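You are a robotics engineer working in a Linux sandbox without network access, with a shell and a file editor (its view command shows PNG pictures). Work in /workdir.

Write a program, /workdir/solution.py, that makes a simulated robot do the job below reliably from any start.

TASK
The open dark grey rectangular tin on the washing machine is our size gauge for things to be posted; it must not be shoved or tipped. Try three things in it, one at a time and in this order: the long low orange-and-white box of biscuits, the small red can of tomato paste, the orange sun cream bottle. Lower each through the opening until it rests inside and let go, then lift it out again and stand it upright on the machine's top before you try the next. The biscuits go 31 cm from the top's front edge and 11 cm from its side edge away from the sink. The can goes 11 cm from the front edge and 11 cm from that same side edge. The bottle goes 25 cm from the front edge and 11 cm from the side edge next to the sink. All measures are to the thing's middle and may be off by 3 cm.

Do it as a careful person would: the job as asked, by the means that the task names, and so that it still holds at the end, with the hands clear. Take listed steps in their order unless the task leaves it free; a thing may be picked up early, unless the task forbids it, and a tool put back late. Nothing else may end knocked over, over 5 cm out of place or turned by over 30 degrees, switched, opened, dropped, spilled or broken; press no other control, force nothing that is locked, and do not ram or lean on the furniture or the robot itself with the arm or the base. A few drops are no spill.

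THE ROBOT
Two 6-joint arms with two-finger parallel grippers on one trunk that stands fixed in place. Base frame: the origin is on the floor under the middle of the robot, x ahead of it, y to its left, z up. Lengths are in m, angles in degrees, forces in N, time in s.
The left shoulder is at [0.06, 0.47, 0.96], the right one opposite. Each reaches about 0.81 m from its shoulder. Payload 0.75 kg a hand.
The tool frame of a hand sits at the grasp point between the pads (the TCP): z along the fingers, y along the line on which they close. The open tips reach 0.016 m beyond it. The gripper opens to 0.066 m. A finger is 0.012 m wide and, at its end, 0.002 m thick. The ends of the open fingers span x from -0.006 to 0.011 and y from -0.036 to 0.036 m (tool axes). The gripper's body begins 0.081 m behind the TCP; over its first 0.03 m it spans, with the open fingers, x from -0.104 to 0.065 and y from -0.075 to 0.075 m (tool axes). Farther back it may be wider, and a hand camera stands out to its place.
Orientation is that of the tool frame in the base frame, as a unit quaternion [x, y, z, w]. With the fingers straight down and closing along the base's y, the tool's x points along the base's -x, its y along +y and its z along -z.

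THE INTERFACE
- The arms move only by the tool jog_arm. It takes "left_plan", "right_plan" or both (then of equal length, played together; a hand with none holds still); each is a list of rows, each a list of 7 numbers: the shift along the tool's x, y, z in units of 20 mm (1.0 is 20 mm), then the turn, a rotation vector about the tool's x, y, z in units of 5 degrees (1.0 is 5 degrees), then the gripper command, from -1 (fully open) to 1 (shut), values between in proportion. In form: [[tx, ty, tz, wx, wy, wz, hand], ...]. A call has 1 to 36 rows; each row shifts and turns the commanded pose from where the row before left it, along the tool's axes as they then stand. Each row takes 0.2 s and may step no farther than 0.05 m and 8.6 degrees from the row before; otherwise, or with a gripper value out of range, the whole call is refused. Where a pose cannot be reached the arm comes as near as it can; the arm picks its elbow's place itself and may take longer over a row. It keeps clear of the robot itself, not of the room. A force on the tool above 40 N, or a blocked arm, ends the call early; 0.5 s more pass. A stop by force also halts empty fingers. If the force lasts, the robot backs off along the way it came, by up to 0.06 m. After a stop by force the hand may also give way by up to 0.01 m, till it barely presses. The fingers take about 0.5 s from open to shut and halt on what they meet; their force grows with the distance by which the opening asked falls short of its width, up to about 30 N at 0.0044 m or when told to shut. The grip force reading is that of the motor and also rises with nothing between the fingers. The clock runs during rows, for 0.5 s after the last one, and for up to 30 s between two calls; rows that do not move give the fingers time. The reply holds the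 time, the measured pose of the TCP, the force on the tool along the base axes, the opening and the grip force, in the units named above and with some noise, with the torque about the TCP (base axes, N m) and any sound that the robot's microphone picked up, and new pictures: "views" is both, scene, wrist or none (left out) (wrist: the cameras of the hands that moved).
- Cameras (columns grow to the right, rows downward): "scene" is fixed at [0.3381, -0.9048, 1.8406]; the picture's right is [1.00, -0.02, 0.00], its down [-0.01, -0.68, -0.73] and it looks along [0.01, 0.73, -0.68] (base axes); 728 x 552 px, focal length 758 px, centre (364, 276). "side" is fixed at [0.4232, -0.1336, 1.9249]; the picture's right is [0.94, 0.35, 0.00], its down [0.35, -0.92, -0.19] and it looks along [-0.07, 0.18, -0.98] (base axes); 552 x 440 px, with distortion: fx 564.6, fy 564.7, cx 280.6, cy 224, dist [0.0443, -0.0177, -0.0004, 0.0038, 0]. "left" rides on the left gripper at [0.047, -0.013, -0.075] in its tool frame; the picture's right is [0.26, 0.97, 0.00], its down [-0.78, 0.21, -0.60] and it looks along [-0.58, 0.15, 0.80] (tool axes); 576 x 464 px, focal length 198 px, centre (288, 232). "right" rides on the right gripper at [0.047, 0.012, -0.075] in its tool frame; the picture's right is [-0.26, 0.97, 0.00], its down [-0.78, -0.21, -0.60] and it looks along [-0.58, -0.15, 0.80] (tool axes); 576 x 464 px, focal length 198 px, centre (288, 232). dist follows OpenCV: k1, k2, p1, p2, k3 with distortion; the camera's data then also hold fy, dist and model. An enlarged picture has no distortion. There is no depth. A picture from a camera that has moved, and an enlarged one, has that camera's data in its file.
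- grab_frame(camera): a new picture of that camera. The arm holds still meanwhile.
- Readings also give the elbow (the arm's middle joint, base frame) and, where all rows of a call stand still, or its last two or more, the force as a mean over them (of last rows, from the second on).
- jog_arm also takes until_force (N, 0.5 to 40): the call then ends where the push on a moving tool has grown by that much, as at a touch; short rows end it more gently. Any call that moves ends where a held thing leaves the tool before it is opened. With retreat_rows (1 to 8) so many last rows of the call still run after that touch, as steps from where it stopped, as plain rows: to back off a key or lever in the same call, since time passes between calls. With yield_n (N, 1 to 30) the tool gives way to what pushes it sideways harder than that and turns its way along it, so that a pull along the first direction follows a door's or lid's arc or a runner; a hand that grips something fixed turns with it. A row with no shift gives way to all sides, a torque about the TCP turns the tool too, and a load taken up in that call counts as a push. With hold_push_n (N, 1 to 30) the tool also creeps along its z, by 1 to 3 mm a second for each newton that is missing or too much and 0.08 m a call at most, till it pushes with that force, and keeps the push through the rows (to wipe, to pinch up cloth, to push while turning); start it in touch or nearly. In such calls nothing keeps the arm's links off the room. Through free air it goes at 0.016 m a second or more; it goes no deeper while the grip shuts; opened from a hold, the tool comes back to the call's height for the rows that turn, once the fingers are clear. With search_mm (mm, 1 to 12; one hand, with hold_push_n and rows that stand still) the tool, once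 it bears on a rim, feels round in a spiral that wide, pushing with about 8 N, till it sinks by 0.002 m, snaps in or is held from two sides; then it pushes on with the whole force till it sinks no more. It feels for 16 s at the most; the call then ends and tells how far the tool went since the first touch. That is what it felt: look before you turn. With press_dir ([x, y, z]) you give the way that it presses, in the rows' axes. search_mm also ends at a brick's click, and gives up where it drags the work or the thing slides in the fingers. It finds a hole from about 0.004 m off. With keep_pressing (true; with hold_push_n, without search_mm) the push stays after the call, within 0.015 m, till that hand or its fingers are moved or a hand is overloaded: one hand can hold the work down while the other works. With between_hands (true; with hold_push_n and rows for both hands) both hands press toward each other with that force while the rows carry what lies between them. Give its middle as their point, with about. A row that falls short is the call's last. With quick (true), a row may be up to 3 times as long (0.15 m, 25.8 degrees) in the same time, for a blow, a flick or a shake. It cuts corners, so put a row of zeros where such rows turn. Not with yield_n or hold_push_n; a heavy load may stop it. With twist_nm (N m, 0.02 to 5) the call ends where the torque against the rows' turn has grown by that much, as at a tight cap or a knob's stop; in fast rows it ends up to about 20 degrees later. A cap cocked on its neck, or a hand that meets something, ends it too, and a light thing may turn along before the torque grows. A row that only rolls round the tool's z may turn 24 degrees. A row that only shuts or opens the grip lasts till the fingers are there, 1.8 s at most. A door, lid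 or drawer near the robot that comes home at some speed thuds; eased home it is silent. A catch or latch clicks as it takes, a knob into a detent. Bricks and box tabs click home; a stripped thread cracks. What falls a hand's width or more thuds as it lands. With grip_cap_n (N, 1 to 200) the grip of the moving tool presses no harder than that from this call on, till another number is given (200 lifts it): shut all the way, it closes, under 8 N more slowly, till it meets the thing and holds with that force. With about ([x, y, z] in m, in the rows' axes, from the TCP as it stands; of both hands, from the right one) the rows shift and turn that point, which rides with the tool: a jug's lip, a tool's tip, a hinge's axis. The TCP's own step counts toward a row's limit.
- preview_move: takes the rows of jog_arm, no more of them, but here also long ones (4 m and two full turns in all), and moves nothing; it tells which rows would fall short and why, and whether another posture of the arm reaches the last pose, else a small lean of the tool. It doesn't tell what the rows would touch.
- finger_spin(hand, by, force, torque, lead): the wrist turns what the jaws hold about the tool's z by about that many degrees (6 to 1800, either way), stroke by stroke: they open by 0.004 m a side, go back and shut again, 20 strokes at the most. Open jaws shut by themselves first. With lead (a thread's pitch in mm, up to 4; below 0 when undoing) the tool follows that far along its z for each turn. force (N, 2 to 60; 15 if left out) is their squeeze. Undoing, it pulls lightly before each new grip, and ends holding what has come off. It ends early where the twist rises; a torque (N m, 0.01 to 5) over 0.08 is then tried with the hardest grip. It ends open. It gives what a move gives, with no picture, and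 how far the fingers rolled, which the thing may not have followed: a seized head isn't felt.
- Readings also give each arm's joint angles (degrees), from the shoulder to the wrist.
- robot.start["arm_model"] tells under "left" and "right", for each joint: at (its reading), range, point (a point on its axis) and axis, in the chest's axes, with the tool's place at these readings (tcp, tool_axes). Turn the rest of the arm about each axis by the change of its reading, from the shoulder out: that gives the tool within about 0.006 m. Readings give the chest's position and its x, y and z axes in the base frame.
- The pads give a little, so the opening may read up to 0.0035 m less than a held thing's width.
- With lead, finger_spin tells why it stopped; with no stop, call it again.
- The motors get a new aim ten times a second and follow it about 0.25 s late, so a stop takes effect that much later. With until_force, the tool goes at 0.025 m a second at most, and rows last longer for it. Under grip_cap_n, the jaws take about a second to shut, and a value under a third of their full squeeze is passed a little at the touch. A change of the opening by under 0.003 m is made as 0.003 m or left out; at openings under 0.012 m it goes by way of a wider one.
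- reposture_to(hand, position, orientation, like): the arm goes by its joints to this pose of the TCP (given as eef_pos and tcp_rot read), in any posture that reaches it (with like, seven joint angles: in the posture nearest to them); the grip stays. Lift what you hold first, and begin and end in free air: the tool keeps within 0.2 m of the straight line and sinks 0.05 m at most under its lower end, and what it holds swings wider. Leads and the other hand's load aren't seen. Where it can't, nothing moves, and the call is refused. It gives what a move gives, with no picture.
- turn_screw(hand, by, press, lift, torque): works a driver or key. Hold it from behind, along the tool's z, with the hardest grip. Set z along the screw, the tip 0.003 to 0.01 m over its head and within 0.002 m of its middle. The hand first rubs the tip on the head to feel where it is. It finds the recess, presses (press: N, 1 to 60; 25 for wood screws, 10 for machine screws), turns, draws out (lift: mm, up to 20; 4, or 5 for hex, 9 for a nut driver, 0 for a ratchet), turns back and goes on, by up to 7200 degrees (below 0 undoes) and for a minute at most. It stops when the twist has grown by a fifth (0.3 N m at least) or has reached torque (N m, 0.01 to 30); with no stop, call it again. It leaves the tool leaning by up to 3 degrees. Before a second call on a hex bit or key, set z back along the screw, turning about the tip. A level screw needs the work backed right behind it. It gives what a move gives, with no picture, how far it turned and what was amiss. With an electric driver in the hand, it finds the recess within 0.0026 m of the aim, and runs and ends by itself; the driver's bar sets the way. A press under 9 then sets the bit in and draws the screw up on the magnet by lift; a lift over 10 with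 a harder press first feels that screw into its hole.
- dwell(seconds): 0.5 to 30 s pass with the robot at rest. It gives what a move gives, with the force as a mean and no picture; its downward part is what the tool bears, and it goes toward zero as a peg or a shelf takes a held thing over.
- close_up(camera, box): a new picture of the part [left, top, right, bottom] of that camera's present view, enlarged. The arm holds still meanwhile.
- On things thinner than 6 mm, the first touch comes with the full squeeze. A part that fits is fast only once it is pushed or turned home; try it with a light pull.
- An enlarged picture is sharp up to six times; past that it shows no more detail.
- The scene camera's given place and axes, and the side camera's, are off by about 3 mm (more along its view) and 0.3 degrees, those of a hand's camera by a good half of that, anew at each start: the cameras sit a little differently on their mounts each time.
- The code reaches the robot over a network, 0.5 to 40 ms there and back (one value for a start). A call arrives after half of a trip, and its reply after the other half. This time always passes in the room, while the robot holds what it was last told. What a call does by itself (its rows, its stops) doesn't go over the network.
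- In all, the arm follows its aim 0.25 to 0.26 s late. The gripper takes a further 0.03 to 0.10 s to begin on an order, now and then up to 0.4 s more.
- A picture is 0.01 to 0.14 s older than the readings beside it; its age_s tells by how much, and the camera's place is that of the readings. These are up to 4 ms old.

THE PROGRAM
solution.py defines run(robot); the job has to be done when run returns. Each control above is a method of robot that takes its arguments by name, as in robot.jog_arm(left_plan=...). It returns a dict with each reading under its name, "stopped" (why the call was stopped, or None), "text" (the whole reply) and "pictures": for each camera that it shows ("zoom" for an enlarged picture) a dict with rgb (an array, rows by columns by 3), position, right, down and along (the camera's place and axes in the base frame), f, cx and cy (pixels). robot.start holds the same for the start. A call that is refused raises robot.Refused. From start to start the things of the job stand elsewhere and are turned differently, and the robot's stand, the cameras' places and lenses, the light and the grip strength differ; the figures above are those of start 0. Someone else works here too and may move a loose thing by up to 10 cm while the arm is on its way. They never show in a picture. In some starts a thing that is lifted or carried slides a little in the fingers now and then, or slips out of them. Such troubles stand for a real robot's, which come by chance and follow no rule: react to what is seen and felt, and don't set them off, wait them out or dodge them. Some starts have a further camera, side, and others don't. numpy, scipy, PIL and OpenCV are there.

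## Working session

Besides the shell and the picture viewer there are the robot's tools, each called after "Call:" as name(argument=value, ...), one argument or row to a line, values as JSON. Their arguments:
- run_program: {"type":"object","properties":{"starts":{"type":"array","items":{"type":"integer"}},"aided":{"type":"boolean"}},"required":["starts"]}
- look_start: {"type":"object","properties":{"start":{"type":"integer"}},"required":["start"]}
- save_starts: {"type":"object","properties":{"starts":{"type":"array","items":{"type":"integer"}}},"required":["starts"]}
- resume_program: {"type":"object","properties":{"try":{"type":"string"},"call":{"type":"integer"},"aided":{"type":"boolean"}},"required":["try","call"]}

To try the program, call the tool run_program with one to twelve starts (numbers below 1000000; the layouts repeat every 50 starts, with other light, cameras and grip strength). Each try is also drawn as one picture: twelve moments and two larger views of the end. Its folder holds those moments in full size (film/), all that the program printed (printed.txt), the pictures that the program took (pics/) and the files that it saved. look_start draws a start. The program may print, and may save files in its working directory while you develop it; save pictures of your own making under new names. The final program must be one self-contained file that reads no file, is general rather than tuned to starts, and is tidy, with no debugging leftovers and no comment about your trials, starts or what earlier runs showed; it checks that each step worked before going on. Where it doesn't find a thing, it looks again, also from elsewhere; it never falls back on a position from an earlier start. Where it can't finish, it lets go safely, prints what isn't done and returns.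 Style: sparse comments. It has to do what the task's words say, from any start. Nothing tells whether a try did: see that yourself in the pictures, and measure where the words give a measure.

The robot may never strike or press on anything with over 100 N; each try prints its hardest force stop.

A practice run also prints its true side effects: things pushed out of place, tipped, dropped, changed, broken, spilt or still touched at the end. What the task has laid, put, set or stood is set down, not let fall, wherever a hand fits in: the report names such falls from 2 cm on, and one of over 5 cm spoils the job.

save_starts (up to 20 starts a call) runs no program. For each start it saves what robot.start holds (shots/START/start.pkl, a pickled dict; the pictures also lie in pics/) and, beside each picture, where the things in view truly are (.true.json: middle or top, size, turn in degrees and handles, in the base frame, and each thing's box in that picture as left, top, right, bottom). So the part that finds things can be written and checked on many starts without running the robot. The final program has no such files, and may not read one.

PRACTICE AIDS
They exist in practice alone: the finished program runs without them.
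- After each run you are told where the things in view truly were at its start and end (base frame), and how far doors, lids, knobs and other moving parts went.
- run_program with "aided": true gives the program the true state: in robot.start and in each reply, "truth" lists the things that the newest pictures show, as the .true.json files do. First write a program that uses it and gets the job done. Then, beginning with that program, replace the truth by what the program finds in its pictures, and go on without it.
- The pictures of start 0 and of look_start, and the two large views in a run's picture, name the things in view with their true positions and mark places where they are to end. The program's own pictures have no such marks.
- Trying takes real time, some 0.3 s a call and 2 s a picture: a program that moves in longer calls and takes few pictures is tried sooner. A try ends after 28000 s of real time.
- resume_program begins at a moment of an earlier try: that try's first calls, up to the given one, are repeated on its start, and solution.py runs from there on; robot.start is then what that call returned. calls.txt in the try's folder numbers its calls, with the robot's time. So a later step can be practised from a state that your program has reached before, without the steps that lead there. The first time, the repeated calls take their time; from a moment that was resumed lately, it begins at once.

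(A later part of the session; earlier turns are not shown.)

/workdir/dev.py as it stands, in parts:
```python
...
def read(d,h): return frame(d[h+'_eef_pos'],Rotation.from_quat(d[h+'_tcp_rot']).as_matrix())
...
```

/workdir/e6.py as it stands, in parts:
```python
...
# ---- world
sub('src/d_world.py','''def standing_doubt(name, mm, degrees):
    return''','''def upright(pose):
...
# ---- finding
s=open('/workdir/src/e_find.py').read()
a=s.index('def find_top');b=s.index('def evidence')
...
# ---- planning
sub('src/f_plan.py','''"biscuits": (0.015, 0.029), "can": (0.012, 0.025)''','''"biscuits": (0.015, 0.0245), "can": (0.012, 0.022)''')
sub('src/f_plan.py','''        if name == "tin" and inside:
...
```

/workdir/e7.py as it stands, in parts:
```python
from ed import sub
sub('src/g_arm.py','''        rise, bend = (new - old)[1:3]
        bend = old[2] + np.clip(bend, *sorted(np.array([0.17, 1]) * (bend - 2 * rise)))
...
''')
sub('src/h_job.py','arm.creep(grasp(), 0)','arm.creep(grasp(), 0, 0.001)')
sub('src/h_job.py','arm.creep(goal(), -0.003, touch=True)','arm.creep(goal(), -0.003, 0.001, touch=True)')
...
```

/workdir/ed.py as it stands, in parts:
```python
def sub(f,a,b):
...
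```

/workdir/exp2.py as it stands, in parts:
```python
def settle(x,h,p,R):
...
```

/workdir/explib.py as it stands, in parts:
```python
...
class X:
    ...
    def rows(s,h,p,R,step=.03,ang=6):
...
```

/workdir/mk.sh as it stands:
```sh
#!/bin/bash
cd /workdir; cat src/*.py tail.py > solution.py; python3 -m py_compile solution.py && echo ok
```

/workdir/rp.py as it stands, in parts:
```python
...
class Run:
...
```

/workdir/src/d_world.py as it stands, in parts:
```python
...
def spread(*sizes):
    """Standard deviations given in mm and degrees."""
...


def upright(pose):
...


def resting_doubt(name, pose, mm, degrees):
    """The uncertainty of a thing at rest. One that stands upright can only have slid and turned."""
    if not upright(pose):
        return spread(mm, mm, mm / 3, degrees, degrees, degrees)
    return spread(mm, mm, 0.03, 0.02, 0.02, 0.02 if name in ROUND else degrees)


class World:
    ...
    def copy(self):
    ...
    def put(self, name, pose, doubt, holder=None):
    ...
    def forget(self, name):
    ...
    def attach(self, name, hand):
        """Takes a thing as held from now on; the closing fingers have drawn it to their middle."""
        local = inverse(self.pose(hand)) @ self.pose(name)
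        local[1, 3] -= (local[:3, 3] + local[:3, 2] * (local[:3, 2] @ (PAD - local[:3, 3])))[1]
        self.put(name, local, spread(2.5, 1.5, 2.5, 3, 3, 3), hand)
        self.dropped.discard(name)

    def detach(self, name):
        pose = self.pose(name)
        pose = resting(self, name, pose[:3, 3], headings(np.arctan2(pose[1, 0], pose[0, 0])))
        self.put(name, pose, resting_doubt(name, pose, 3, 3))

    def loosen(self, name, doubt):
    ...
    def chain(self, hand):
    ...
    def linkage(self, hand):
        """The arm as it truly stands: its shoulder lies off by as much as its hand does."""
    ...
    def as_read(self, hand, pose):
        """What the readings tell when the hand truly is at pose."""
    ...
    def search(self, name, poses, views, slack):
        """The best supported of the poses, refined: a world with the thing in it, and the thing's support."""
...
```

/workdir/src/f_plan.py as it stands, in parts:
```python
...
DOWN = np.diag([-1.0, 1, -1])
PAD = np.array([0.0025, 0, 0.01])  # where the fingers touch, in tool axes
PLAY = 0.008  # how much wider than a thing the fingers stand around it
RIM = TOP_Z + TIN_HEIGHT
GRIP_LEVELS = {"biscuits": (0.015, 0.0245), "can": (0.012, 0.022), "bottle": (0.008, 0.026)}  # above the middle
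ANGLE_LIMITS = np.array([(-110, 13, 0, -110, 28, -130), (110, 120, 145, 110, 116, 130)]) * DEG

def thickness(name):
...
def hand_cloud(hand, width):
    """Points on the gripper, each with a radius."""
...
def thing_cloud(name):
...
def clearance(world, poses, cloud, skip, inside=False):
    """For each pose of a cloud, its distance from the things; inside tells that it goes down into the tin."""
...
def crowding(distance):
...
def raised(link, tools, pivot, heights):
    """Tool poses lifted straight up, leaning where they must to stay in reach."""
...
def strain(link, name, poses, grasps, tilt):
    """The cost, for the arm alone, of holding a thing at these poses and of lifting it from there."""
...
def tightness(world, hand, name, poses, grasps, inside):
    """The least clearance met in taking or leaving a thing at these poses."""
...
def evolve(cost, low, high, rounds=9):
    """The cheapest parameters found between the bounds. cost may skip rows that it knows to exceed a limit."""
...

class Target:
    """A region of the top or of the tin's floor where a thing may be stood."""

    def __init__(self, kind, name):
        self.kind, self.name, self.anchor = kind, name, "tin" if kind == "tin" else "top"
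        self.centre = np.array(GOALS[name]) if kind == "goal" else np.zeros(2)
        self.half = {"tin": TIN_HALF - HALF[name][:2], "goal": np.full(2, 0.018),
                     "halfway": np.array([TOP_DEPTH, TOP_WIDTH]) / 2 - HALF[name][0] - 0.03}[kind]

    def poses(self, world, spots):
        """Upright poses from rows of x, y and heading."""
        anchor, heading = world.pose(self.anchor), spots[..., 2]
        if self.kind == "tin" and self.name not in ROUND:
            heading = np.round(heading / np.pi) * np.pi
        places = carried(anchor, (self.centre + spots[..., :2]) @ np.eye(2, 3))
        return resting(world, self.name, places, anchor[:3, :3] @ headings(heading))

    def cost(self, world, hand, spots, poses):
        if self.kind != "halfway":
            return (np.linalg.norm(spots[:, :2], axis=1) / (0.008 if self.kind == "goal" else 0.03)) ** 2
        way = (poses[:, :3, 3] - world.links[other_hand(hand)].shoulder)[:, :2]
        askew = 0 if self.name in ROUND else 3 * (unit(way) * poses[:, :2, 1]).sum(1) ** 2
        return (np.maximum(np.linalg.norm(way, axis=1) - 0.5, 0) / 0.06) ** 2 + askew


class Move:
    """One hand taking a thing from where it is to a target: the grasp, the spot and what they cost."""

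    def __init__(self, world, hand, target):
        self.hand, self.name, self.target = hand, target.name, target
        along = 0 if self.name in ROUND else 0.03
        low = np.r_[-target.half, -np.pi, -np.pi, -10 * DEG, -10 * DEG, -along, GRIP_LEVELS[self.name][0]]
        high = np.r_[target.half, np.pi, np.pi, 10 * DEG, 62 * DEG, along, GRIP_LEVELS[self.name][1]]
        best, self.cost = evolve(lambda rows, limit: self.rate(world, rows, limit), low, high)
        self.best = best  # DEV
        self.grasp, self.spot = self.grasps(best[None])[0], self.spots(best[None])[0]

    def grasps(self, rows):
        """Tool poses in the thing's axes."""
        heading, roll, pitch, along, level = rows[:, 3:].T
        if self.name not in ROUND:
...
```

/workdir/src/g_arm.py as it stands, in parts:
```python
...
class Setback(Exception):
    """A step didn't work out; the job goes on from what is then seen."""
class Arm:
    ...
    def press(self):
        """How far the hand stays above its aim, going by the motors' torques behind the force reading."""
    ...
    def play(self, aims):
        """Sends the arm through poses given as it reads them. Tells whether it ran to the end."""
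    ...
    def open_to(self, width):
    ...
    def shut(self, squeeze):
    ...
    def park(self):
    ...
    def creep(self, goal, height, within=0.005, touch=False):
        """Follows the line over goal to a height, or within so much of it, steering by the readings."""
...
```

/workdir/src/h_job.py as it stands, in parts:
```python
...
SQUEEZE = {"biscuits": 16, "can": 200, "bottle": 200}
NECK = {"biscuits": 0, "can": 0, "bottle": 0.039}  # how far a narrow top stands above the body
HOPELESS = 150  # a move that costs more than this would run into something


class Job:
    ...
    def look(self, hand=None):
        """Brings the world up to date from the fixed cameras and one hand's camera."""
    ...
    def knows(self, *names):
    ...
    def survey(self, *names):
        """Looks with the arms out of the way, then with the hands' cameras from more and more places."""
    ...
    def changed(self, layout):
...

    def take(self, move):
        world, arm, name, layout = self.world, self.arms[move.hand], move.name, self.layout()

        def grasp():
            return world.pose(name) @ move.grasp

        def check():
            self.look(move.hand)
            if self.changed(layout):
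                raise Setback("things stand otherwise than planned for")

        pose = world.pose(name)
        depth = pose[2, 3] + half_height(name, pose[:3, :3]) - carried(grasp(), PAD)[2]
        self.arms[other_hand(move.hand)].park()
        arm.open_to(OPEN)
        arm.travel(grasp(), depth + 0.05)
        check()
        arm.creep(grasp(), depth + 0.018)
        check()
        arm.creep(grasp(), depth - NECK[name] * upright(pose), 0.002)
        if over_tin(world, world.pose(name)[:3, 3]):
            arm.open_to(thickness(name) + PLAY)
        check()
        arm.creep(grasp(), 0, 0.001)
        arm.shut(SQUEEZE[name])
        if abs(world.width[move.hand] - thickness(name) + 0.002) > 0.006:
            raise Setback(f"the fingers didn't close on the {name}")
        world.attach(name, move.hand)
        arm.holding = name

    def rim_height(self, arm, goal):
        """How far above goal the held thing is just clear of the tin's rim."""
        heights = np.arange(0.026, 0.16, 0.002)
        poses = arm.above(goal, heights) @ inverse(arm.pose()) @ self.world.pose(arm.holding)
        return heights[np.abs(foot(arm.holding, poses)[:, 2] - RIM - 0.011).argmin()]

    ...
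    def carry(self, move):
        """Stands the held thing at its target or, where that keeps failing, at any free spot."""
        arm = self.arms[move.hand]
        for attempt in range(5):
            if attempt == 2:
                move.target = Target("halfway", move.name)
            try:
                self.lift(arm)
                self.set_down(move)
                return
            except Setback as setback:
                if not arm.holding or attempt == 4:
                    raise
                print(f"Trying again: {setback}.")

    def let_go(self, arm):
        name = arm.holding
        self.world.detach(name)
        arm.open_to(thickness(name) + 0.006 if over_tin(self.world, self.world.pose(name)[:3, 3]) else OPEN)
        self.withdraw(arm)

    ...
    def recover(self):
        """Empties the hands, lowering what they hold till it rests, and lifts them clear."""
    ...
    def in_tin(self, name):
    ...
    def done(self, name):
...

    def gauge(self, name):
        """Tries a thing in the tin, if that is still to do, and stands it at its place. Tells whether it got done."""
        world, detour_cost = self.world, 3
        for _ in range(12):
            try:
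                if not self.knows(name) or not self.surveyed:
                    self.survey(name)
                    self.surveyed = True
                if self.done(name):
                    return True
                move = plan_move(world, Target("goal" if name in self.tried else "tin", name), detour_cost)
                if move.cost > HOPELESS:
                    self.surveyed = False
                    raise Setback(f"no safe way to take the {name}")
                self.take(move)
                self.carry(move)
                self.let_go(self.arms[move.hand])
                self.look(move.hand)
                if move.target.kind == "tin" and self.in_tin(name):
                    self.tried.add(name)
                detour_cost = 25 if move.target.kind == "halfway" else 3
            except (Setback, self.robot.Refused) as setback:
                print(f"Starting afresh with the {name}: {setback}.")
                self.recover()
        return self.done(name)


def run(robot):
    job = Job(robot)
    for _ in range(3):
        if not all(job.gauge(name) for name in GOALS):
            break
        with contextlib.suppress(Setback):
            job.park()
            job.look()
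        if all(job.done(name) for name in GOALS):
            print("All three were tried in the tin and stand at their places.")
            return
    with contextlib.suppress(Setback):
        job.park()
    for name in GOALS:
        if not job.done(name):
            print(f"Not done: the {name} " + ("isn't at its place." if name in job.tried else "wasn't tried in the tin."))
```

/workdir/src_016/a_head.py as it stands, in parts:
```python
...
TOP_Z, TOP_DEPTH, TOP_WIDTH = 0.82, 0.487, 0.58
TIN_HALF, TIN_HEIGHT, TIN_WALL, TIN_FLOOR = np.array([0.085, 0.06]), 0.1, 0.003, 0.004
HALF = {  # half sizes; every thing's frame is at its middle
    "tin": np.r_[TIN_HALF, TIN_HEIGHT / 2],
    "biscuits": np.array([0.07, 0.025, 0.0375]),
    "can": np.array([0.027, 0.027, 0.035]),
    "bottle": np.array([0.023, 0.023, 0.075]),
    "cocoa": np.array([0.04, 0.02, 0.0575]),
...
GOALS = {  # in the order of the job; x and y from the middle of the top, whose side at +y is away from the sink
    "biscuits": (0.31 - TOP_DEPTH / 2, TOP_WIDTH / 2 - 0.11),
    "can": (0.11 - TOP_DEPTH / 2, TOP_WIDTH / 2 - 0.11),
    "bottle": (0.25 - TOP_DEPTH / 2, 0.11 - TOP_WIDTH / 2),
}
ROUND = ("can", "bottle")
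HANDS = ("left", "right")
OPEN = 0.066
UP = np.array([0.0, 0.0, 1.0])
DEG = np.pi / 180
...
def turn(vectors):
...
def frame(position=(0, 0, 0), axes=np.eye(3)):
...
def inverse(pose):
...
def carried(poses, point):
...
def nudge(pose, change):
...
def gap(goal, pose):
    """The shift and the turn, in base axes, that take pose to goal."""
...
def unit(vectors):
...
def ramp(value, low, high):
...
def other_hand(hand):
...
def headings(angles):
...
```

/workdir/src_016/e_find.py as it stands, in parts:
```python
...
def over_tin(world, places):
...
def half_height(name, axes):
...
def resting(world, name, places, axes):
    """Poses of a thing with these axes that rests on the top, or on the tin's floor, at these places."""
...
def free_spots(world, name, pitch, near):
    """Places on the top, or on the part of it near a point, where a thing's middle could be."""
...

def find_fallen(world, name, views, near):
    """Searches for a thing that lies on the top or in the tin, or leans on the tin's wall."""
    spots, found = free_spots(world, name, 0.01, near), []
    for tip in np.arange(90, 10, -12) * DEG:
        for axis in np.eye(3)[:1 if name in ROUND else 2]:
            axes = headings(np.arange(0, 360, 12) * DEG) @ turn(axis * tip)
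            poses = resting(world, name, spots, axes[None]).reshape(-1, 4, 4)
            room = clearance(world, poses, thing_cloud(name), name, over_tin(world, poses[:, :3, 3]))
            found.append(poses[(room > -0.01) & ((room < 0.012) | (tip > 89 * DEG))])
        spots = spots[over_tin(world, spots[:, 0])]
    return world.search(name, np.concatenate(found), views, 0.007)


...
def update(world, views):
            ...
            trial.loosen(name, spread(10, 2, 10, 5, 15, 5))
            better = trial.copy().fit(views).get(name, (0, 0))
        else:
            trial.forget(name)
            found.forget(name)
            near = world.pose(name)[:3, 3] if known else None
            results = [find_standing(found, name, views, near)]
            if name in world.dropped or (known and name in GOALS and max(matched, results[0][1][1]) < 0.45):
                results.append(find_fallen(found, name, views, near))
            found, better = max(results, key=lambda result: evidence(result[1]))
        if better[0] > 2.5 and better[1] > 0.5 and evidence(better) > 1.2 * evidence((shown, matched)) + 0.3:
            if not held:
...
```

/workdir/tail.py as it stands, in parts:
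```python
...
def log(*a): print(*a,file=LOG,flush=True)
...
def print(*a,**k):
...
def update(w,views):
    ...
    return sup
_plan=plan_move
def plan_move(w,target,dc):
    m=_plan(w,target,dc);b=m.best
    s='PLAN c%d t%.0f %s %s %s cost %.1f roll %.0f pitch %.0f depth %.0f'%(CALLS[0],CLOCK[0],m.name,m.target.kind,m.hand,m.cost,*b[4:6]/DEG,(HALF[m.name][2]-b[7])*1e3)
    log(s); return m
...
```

```bash
cd /workdir && python3 - <<'EOF'
from ed import sub
# ---- world
sub('src/d_world.py','''def resting_doubt(name, pose, mm, degrees):
    """The uncertainty of a thing at rest. One that stands upright can only have slid and turned."""
    if not upright(pose):
        return spread(mm, mm, mm / 3, degrees, degrees, degrees)
    return spread(mm, mm, 0.03, 0.02, 0.02, 0.02 if name in ROUND else degrees)
''','''def resting_doubt(name, pose, mm, degrees):
    """The uncertainty of a thing at rest. Unless it leans on something, it can only have slid and turned."""
    if not upright(pose) and abs(pose[2, 2]) > 0.02:
        return spread(mm, mm, mm / 3, degrees, degrees, degrees)
    return spread(mm, mm, 0.03, 0.02, 0.02, 0.02 if name in ROUND and upright(pose) else degrees)
''')
sub('src/d_world.py','''        self.put(name, local, spread(2.5, 1.5, 2.5, 3, 3, 3), hand)
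''','''        if name in ROUND:  # its own x is counted the way that the fingers point
            local = local @ frame(axes=headings(np.arctan2(local[2, 1], local[2, 0])))
        self.put(name, local, spread(2.5, 1.5, 2.5, 3, 3, 3), hand)
''')
sub('src/d_world.py','''    def detach(self, name):
        pose = self.pose(name)
        pose = resting(self, name, pose[:3, 3], headings(np.arctan2(pose[1, 0], pose[0, 0])))
        self.put(name, pose, resting_doubt(name, pose, 3, 3))
''','''    def settle(self, name, pose, doubt):
        """Takes a thing as left at about this pose, standing or lying."""
        axis = pose[:3, 2]
        level = UP if axis[2] > 0.7 else unit(axis * (1, 1, 0))
        pose = resting(self, name, pose[:3, 3], Rotation.align_vectors(level, axis)[0].as_matrix() @ pose[:3, :3])
        self.put(name, pose, resting_doubt(name, pose, doubt, doubt))
''')
sub('src/h_job.py','self.world.detach(name)','self.world.settle(name, self.world.pose(name), 3)')
# ---- find
sub('src/e_find.py','''def find_fallen(world, name, views, near):
    """Searches for a thing that lies on the top or in the tin, or leans on the tin's wall."""
    spots, found = free_spots(world, name, 0.01, near), []
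    for tip in np.arange(90, 10, -12) * DEG:
        for axis in np.eye(3)[:1 if name in ROUND else 2]:
            axes = headings(np.arange(0, 360, 12) * DEG) @ turn(axis * tip)
            poses = resting(world, name, spots, axes[None]).reshape(-1, 4, 4)
            room = clearance(world, poses, thing_cloud(name), name, over_tin(world, poses[:, :3, 3]))
            found.append(poses[(room > -0.01) & ((room < 0.012) | (tip > 89 * DEG))])
        spots = spots[over_tin(world, spots[:, 0])]
    return world.search(name, np.concatenate(found), views, 0.007)
''','''def find_fallen(world, name, views, near, leaning):
    """Searches for a thing that lies on the top or in the tin or, with leaning, that leans on the tin's wall."""
    spots, found = free_spots(world, name, 0.01, near), []
    if leaning:
        spots = spots[over_tin(world, spots[:, 0])]
    for tip, axis in itertools.product(range(22, 71, 12) if leaning else [90], np.eye(3)[:1 if name in ROUND else 2]):
        axes = headings(np.arange(0, 360, 12) * DEG) @ turn(axis * tip * DEG)
        poses = resting(world, name, spots, axes[None]).reshape(-1, 4, 4)
        room = clearance(world, poses, thing_cloud(name), name, over_tin(world, poses[:, :3, 3]))
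        found.append(poses[(room > -0.01) & (room < (0.012 if leaning else np.inf))])
    trial, (shown, matched) = world.search(name, np.concatenate(found), views, 0.007)
    return trial, (shown, matched - 0.05 * leaning)  # a leaning pose has more freedom to fit by chance
''')
sub('src/e_find.py','results.append(find_fallen(found, name, views, near))','results += [find_fallen(found, name, views, near, leaning) for leaning in (False, True)]')
# ---- plan
s=open('src/f_plan.py').read()
i=s.index('class Target:')
s=s[:i]+'''class Target:
    """Where a thing may be put: stood in the "tin", at its "goal" or "halfway", or "laid" down on the top."""

    def __init__(self, kind, name, next_hand=None):
        self.kind, self.name, self.next_hand = kind, name, next_hand
        self.centre = np.array(GOALS[name]) if kind == "goal" else np.zeros(2)
        margin = 0.03 + (HALF[name][2] + 0.04 if kind == "laid" else HALF[name][0])
        self.half = {"tin": TIN_HALF - HALF[name][:2], "goal": np.full(2, 0.018)}.get(
            kind, np.array([TOP_DEPTH, TOP_WIDTH]) / 2 - margin)

    def poses(self, world, spots):
        """Poses from rows of x, y and heading."""
        anchor, heading = world.pose("tin" if self.kind == "tin" else "top"), spots[..., 2]
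        if self.kind == "tin" and self.name not in ROUND:
            heading = np.round(heading / np.pi) * np.pi
        places = carried(anchor, (self.centre + spots[..., :2]) @ np.eye(2, 3))
        tip = turn([0, np.pi / 2 * (self.kind == "laid"), 0])
        return resting(world, self.name, places, anchor[:3, :3] @ headings(heading) @ tip)

    def cost(self, world, spots, poses):
        if self.kind in ("tin", "goal"):
            return (np.linalg.norm(spots[:, :2], axis=1) / (0.008 if self.kind == "goal" else 0.03)) ** 2
        way = (poses[:, :3, 3] - world.links[self.next_hand].shoulder)[:, :2]
        askew = 0 if self.name in ROUND else 3 * (unit(way) * poses[:, :2, 1]).sum(1) ** 2
        return (np.maximum(np.linalg.norm(way, axis=1) - 0.5, 0) / 0.06) ** 2 + askew


def grasp_poses(heading, roll, pitch, along, level):
    """Tool poses in a thing's axes; with no pitch the fingers point from its top to its bottom."""
    axes = Rotation.from_euler("ZXY", np.c_[heading, roll, -pitch]).as_matrix() @ DOWN
    return frame(np.c_[along, 0 * along, level] - axes @ PAD, axes)


class Move:
    """One hand taking a thing from where it is to a target: the grasp, the spot and what they cost."""

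    def __init__(self, world, hand, target):
        self.hand, self.name, self.target = hand, target.name, target
        along, (lowest, highest) = 0 if self.name in ROUND else 0.03, GRIP_LEVELS[self.name]
        low = np.r_[-target.half, -np.pi, -np.pi, -10 * DEG, -10 * DEG, -along, lowest]
        high = np.r_[target.half, np.pi, np.pi, 10 * DEG, 62 * DEG, along, highest]
        if target.kind == "laid":
            high[4:] = 10 * DEG, 125 * DEG, 0, 0.015
            low = -high
        best, self.cost = evolve(lambda rows, limit: self.rate(world, rows, limit), low, high)
        self.best = best  # DEV
        self.grasp, self.spot = self.grasps(best[None])[0][0], best[:3]

    def grasps(self, rows):
        """The grasps as they are taken, and as they are once the closing fingers have squared the thing up."""
        heading, roll, pitch, along, level = rows[:, 3:].T
        if self.name in ROUND:
            squared = np.pi * (pitch < -45 * DEG)
        else:
            heading = squared = np.round(heading / np.pi) * np.pi
        return grasp_poses(heading, roll, pitch, along, level), grasp_poses(squared, 0 * roll, pitch, along, level)

    def rate(self, world, rows, limit):
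        roll, pitch, along, level = rows[:, 4:].T
        cost = (roll / (4 * DEG)) ** 2 + (along / 0.012) ** 2
        if self.target.kind == "laid":
            cost += (np.cos(pitch) / 0.3) ** 2 + (level / 0.008) ** 2
        else:
            cost += (pitch / (30 * DEG)) ** 2
            cost += (1 if self.name == "bottle" else 6) * ramp(level, *GRIP_LEVELS[self.name]) ** 2
        return self.rate_ends(world, rows[:, :3], *self.grasps(rows), cost, limit)

    def rate_ends(self, world, spots, taken, held, cost, limit):
        places, now = self.target.poses(world, spots), world.pose(self.name)
        ends = [(places, held, 3, self.target.kind == "tin")]
        if taken is not None:
            ends.append((np.broadcast_to(now, places.shape), taken, 1, over_tin(world, now[:3, 3])))
        if self.target.kind == "laid":  # the slanting grasp by which it is to be stood up afterwards
            slant = grasp_poses(0, 0, 52 * DEG, 0, GRIP_LEVELS[self.name][0])
            ends.append((places, np.broadcast_to(slant, places.shape), 1, False))
        cost = cost + self.target.cost(world, spots, places)
        cost += sum(strain(world.linkage(self.hand), self.name, *end[:3]) for end in ends)
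        hopeful = np.argsort(cost // 8, kind="stable")[:300]
        hopeful = hopeful[cost[hopeful] < limit]
        extra = np.full(len(cost), 1e4)
        extra[hopeful] = sum(crowding(tightness(world, self.hand, self.name, poses[hopeful], grasps[hopeful], inside))
                             for poses, grasps, _, inside in ends)
        return cost + extra

    def adapt(self, world, freedom):
        """Chooses the spot anew, within some freedom, for the way the thing lies in the hand."""
        self.grasp = inverse(world.pose(self.name)) @ world.pose(self.hand)
        high = np.r_[self.target.half, np.inf]
        self.spot, self.cost = evolve(lambda spots, limit: self.rate_ends(
            world, spots, None, np.broadcast_to(self.grasp, (len(spots), 4, 4)), 0, limit),
            np.maximum(self.spot - freedom, -high), np.minimum(self.spot + freedom, high), 6)

    def place(self, world):
        return self.target.poses(world, self.spot)


class Shift:
    """Fingertips set astride a round thing that lies in the tin, to draw it to the middle and turn it for a grasp."""

    def __init__(self, world, hand, name):
        self.hand, self.name, self.width = hand, name, 0.78 * thickness(name)
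        self.seat = np.sqrt(thickness(name) ** 2 - self.width ** 2) / 2  # from the thing's axis to the fingertips
        high = np.array([np.pi, 135 * DEG, 0.022])
        best, self.cost = evolve(lambda rows, limit: self.rate(world, rows), -high, high, 7)
        self.best = best  # DEV
        self.grasp = self.grasps(best[None])[0]

    def grasps(self, rows):
        heading, pitch, level = rows.T
        axes = Rotation.from_euler("ZY", np.c_[heading, -pitch]).as_matrix() @ DOWN
        seat = (self.seat + 0.006 * np.abs(np.cos(pitch)))[:, None] * unit(axes[..., 2] * (1, 1, 0))
        return frame(level[:, None] * UP - seat - axes @ TIP, axes)

    def stages(self, world, tools):
        """Where the tool goes from these poses: to the tin's middle, and there round to where the fingers have room."""
        tin = world.pose("tin")
        closing = tools[..., :3, 1] @ tin[:3, :3]
        now = np.arctan2(-closing[..., 0], closing[..., 1])
        best = np.pi / 2 * (HALF[self.name][2] < TIN_HALF[1])
        axes = tin[:3, :3] @ headings([now, best + np.round((now - best) / np.pi) * np.pi]) @ DOWN
        tips = tin[:3, 3] + (TIN_FLOOR - TIN_HEIGHT / 2 + HALF[self.name][0] + self.seat) * UP
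        return raised(world.linkage(self.hand), frame(tips - axes @ TIP, axes), TIP - 0.04 * UP, 0)[0]

    def rate(self, world, rows):
        grasps, link = self.grasps(rows), world.linkage(self.hand)
        tools, cloud = world.pose(self.name) @ grasps, hand_cloud(self.hand, self.width)
        cost = (rows[:, 2] / 0.012) ** 2 + (np.cos(rows[:, 1]) / 0.5) ** 2 + (np.arccos(-tools[:, 2, 2]) / 0.35) ** 2
        for poses in (tools, *self.stages(world, tools)):
            cost += strain(link, self.name, poses @ inverse(grasps), grasps, 2)
        return cost + crowding(np.minimum(*(clearance(world, frame(height * UP) @ tools, cloud, self.name, True)
                                            for height in (0, 0.02))))


def cheapest(plans):
    return min(plans, key=lambda plan: plan.cost)


def plan_move(world, target, detour_cost):
    """The next move toward a target: straight there, or halfway for the other hand or another grasp."""
    name, best = target.name, cheapest(Move(world, hand, target) for hand in HANDS)
    total = best.cost
    for hand, next_hand in itertools.product(HANDS, HANDS):
        if total < detour_cost + 8 or (hand == next_hand and upright(world.pose(name))):
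            continue
        first = Move(world, hand, Target("halfway", name, next_hand))
        if first.cost + detour_cost < total:
            later = world.copy()
            later.put(name, first.place(world), np.ones(6))
            both = first.cost + detour_cost + Move(later, next_hand, target).cost
            if both < total:
                best, total = first, both
    return best


def plan_step(world, target, detour_cost):
    """The next move or, for a round thing that lies too badly for one, what makes it lie better."""
    name, best = target.name, plan_move(world, target, detour_cost)
    if name in ROUND and not upright(world.pose(name)):
        if best.cost > AWKWARD:
            best = cheapest([best] + [Move(world, hand, Target("laid", name, hand)) for hand in HANDS])
        if best.cost > AWKWARD and over_tin(world, world.pose(name)[:3, 3]):
            best = cheapest([best] + [Shift(world, hand, name) for hand in HANDS])
    return best
'''
s=s.replace('''PLAY = 0.008''','''TIP = np.array([0.0025, 0, 0.016])
PLAY = 0.008''').replace('''ANGLE_LIMITS =''','''AWKWARD, HOPELESS = 35, 150  # the cost of a plan that is tight, and of one that would run into something
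ANGLE_LIMITS =''')
open('src/f_plan.py','w').write(s)
# ---- arm
s=open('src/g_arm.py').read().rstrip('\n')+'''

    def slide(self, goal):
        """Leads the fingertips to goal in short steps, bearing down lightly on what they ride on."""
        tip = frame(TIP)
        start = self.pose() @ tip
        way = gap(goal @ tip, start)
        count = 1 + int(max(np.linalg.norm(way[:3]) / 0.006, np.linalg.norm(way[3:]) / (6 * DEG)))
        for share in np.minimum(np.arange(1, count + 3) / count, 1):
            wanted = self.world.as_read(self.hand, nudge(start, share * way) @ inverse(tip)) @ tip
            change = 0.7 * gap(wanted, self.reading @ tip)
            change[2] = np.clip(max(0.5 * (self.press() - 0.009), change[2] - 0.004), -0.004, 0.004)
            self.play([nudge(self.aim @ tip, change) @ inverse(tip)])


'''
open('src/g_arm.py','w').write(s)
# ---- job
sub('src/h_job.py','HOPELESS = 150  # a move that costs more than this would run into something\n','')
s=open('src/h_job.py').read()
i,j=s.index('    def take(self, move):'),s.index('    def rim_height')
s=s[:i]+'''    def approach(self, plan, opening, heights):
        """Brings the hand down toward a plan's grasp, looking at each height that nothing has been moved."""
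        arm, layout = self.arms[plan.hand], self.layout()
        self.arms[other_hand(plan.hand)].park()
        arm.open_to(opening)
        for move, height in zip(itertools.chain([arm.travel], itertools.repeat(arm.creep)), heights):
            move(self.world.pose(plan.name) @ plan.grasp, height)
            self.check(plan.hand, layout)

    def check(self, hand, layout):
        self.look(hand)
        if self.changed(layout):
            raise Setback("things stand otherwise than planned for")

    def take(self, move):
        world, arm, name, layout = self.world, self.arms[move.hand], move.name, self.layout()
        pose, inside, narrow = world.pose(name), self.in_tin(name), thickness(name) + PLAY
        depth = pose[2, 3] + half_height(name, pose[:3, :3]) - carried(pose @ move.grasp, PAD)[2]
        self.approach(move, narrow if inside and not upright(pose) else OPEN, (depth + 0.05, depth + 0.018))
        arm.creep(world.pose(name) @ move.grasp, depth - NECK[name] * upright(pose), 0.002)
        if inside:
            arm.open_to(narrow)
        self.check(move.hand, layout)
        arm.creep(world.pose(name) @ move.grasp, 0, 0.001)
        arm.shut(SQUEEZE[name])
        if abs(world.width[move.hand] - thickness(name) + 0.002) > 0.006:
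            raise Setback(f"the fingers didn't close on the {name}")
        world.attach(name, move.hand)
        arm.holding = name

    def shift(self, plan):
        world, arm, name = self.world, self.arms[plan.hand], plan.name
        self.approach(plan, plan.width, (0.075, 0.045, 0.015))
        start = world.pose(name) @ plan.grasp
        arm.creep(start, -0.004, 0.001, touch=True)
        for stage in plan.stages(world, start):
            arm.slide(stage)
        pose = arm.pose() @ inverse(plan.grasp)
        arm.creep(arm.pose(), 0.06)
        world.settle(name, pose, 8)
        self.look(plan.hand)

'''+s[j:]
s=s.replace('''move.target = Target("halfway", move.name)''','''move.target = Target("laid" if move.target.kind == "laid" else "halfway", move.name, move.hand)''')
i,j=s.index('    def gauge(self, name):'),s.index('def run(robot):')
s=s[:i]+'''    def gauge(self, name):
        """Tries a thing in the tin, if that is still to do, and stands it at its place. Tells whether it got done."""
        world, detour_cost, dead_ends = self.world, 3, 0
        for _ in range(20):
            try:
                if not self.knows(name) or not self.surveyed:
                    self.survey(name)
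                    self.surveyed = True
                if self.done(name) or dead_ends == 3:
                    break
                plan = plan_step(world, Target("goal" if name in self.tried else "tin", name), detour_cost)
                if plan.cost > HOPELESS:
                    self.surveyed, dead_ends = False, dead_ends + 1
                    raise Setback(f"no safe way to take the {name}")
                if isinstance(plan, Shift):
                    self.shift(plan)
                    continue
                self.take(plan)
                self.carry(plan)
                self.let_go(self.arms[plan.hand])
                self.look(plan.hand)
                if plan.target.kind == "tin" and self.in_tin(name):
                    self.tried.add(name)
                detour_cost = 25 if plan.target.kind == "halfway" else 3
            except (Setback, self.robot.Refused) as setback:
                print(f"Starting afresh with the {name}: {setback}.")
                self.recover()
        return self.done(name)


'''+s[j:]
open('src/h_job.py','w').write(s)
sub('tail.py','''_plan=plan_move
def plan_move(w,target,dc):
    m=_plan(w,target,dc);b=m.best
''','''_slide=Arm.slide
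def slide(s,goal):
    log('  slide',gap(goal,s.pose())*U); _slide(s,goal); log('  slid, off',gap(s.pose(),goal)*U)
    SPY.grab_frame(camera='scene'); SPY.grab_frame(camera=s.hand); log('   truth',[(n,TRUE[n]['centre'],TRUE[n]['yaw'],TRUE[n].get('tilt')) for n in ('can','bottle','tin') if n in TRUE])
Arm.slide=slide
_plan=plan_step
def plan_step(w,target,dc):
    t=time.process_time();m=_plan(w,target,dc);b=m.best
    if not upright(w.pose(m.name)):
        P=inverse(w.pose('tin'))@w.pose(m.name); log('FALLEN',m.name,'in tin frame',P[:3,3]*1e3,'axis',P[:3,2]*100,'true tilt',TRUE.get(m.name,{}).get('tilt'),'cpu %.0f'%(time.process_time()-t))
    if isinstance(m,Shift):
        log('PLAN c%d t%.0f %s shift %s cost %.1f pitch %.0f level %.0f lean %.0f'%(CALLS[0],CLOCK[0],m.name,m.hand,m.cost,b[1]/DEG,b[2]*1e3,np.arccos(-(w.pose(m.name)@m.grasp)[2,2])/DEG)); return m
''')
EOF
cat > x2_tail.py <<'EOF'

def _run(robot):
    job=Job(robot);job.world.dropped.add('can');job.tried={'biscuits','can'}
    print(job.gauge('can'));job.park();job.look()
EOF
cat > t16.py <<'EOF'
from rp import *
import sys
for d,k in (('016_start24',49),('015_start16',-2),('013_start3',-2)):
    R=Run(d); w,V=R.look(k); w.forget('can'); w.dropped.add('can'); t=time.time(); sup=update(w,V)
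    for it in range(4):
        P=inverse(w.pose('tin'))@w.pose('can'); t=time.time(); m=plan_step(w,Target('goal','can'),3)
        print(d,P[:3,3]*1e3,P[:3,2],type(m).__name__,getattr(getattr(m,'target',0),'kind',''),m.hand,'%.1f'%m.cost,m.best,'%.0fs'%(time.time()-t),flush=True)
        if isinstance(m,Shift): w.settle('can',m.stages(w,w.pose('can')@m.grasp)[1]@inverse(m.grasp),3)
        else:
            w.settle('can',m.place(w),3)
            if m.target.kind=='goal': break
EOF
export OMP_NUM_THREADS=1 OPENBLAS_NUM_THREADS=1; python3 t16.py
```

```text
016_start24 [-25.1268  14.9517 -19.0064] [-0.7618  0.6478 -0.0039] Shift  left 7.7 [ 1.4777 -1.6983 -0.0001] 7s
016_start24 [  0.0002  -2.1247 -18.9038] [-0.      1.     -0.0059] Move laid left 9.5 [-0.1338  0.1601  2.0092  1.4717  0.0072 -1.6205  0.     -0.0034] 7s
016_start24 [212.4721  33.9751 -23.09  ] [ 0.9202  0.3914 -0.0022] Move goal left 5.3 [-0.0013 -0.0002  0.1793  0.0005 -0.0114  0.8194  0.      0.0121] 1s
015_start16 [ 32.2378  16.6694 -18.3691] [ 0.9138  0.4061 -0.001 ] Shift  left 8.7 [ 1.7212 -1.6835 -0.0002] 7s
015_start16 [ -0.001   -1.7332 -18.3328] [0.0001 1.     0.    ] Move laid left 10.4 [-0.1385  0.185   0.8031 -1.4058 -0.046   1.5265  0.      0.001 ] 6s
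015_start16 [ 146.1744 -115.9695  -22.5024] [ 0.277  -0.9609 -0.0003] Move goal left 5.9 [-0.001  -0.0018 -1.1736 -0.0137  0.0031  0.8477  0.      0.0142] 1s
013_start3 [39.5613 21.9583 -1.618 ] [0.7368 0.2785 0.616 ] Shift  left 5.6 [ 1.7036 -1.0369  0.0077] 7s
013_start3 [  0.0034   3.5065 -18.9522] [-0.0009  1.     -0.0047] Move laid left 10.8 [-0.1385  0.185   1.3623  1.7027  0.0056 -1.6348  0.     -0.0061] 6s
013_start3 [ 150.3974 -155.8748  -22.433 ] [ 0.359  -0.9333  0.0039] Move goal left 5.8 [-0.      0.0019  0.26   -0.0322 -0.0051  0.832   0.      0.0121] 1s
```

```bash
cd /workdir && ./mk.sh && cat x2_tail.py >> solution.py
```

```text
ok
```

Call:
resume_program(
  try="016_start24",
  call=378,
  aided=true,
)

```text
start 24: the program ran to its end; ended at 600 s after 222 calls; force stops 0; side effects: none; picture: runs/020_start24/film.png
truly, at the start (base frame, m): box of biscuits middle [0.455, 0.334, 0.857], turned -90.0 degrees; dark box top [0.418, 0.078, 0.824], turned 92.0 degrees; washer top top [0.504, 0.124, 0.82], turned 180.0 degrees; tin middle [0.542, -0.14, 0.855], turned -55.0 degrees; sun cream bottle middle [0.312, -0.114, 0.895], turned -95.0 degrees; biscuit tin middle [0.418, 0.078, 0.87], turned 92.0 degrees; washing machine programme dial middle [0.248, 0.109, 0.724], turned to 0.0 degrees (shut 0.0, open 315.0); washing machine soap drawer middle [0.323, 0.302, 0.714], slid to 0.0 (shut 0.0, open 0.15); washing machine cold wash key middle [0.258, -0.008, 0.695], slid to -0.0 (shut 0.0, open 0.003); drinking water tap lever middle [0.535, -0.37, 0.926], turned to 0.0 degrees (shut 0.0, open 80.0)
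truly, at the end (base frame, m): box of biscuits middle [0.573, 0.302, 0.857], turned 166.0 degrees; dark box top [0.414, 0.074, 0.824], turned 92.0 degrees; washer top top [0.504, 0.124, 0.82], turned 180.0 degrees; tin middle [0.377, 0.305, 0.855], turned -176.0 degrees; sun cream bottle middle [0.312, -0.114, 0.895], turned -95.0 degrees; biscuit tin middle [0.414, 0.074, 0.87], turned 92.0 degrees
truly, parts that move: washing machine programme dial turns from 0 (shut) to 315 (open) degrees: 0 at the start, 0 to 0 on the way, 0 at the end; washing machine soap drawer slides from 0 (shut) to 150 (open) mm: 0 at the start, 0 to 0 on the way, 0 at the end; washing machine cold wash key slides from 0 (shut) to 3 (open) mm: -0 at the start, -0 to -0 on the way, -0 at the end; drinking water tap lever turns from 0 (shut) to 80 (open) degrees: 0 at the start, 0 to 0 on the way, 0 at the end; washing machine power key slides from 0 (shut) to 3 (open) mm: -0 at the start, -0 to -0 on the way, -0 at the end
True
```

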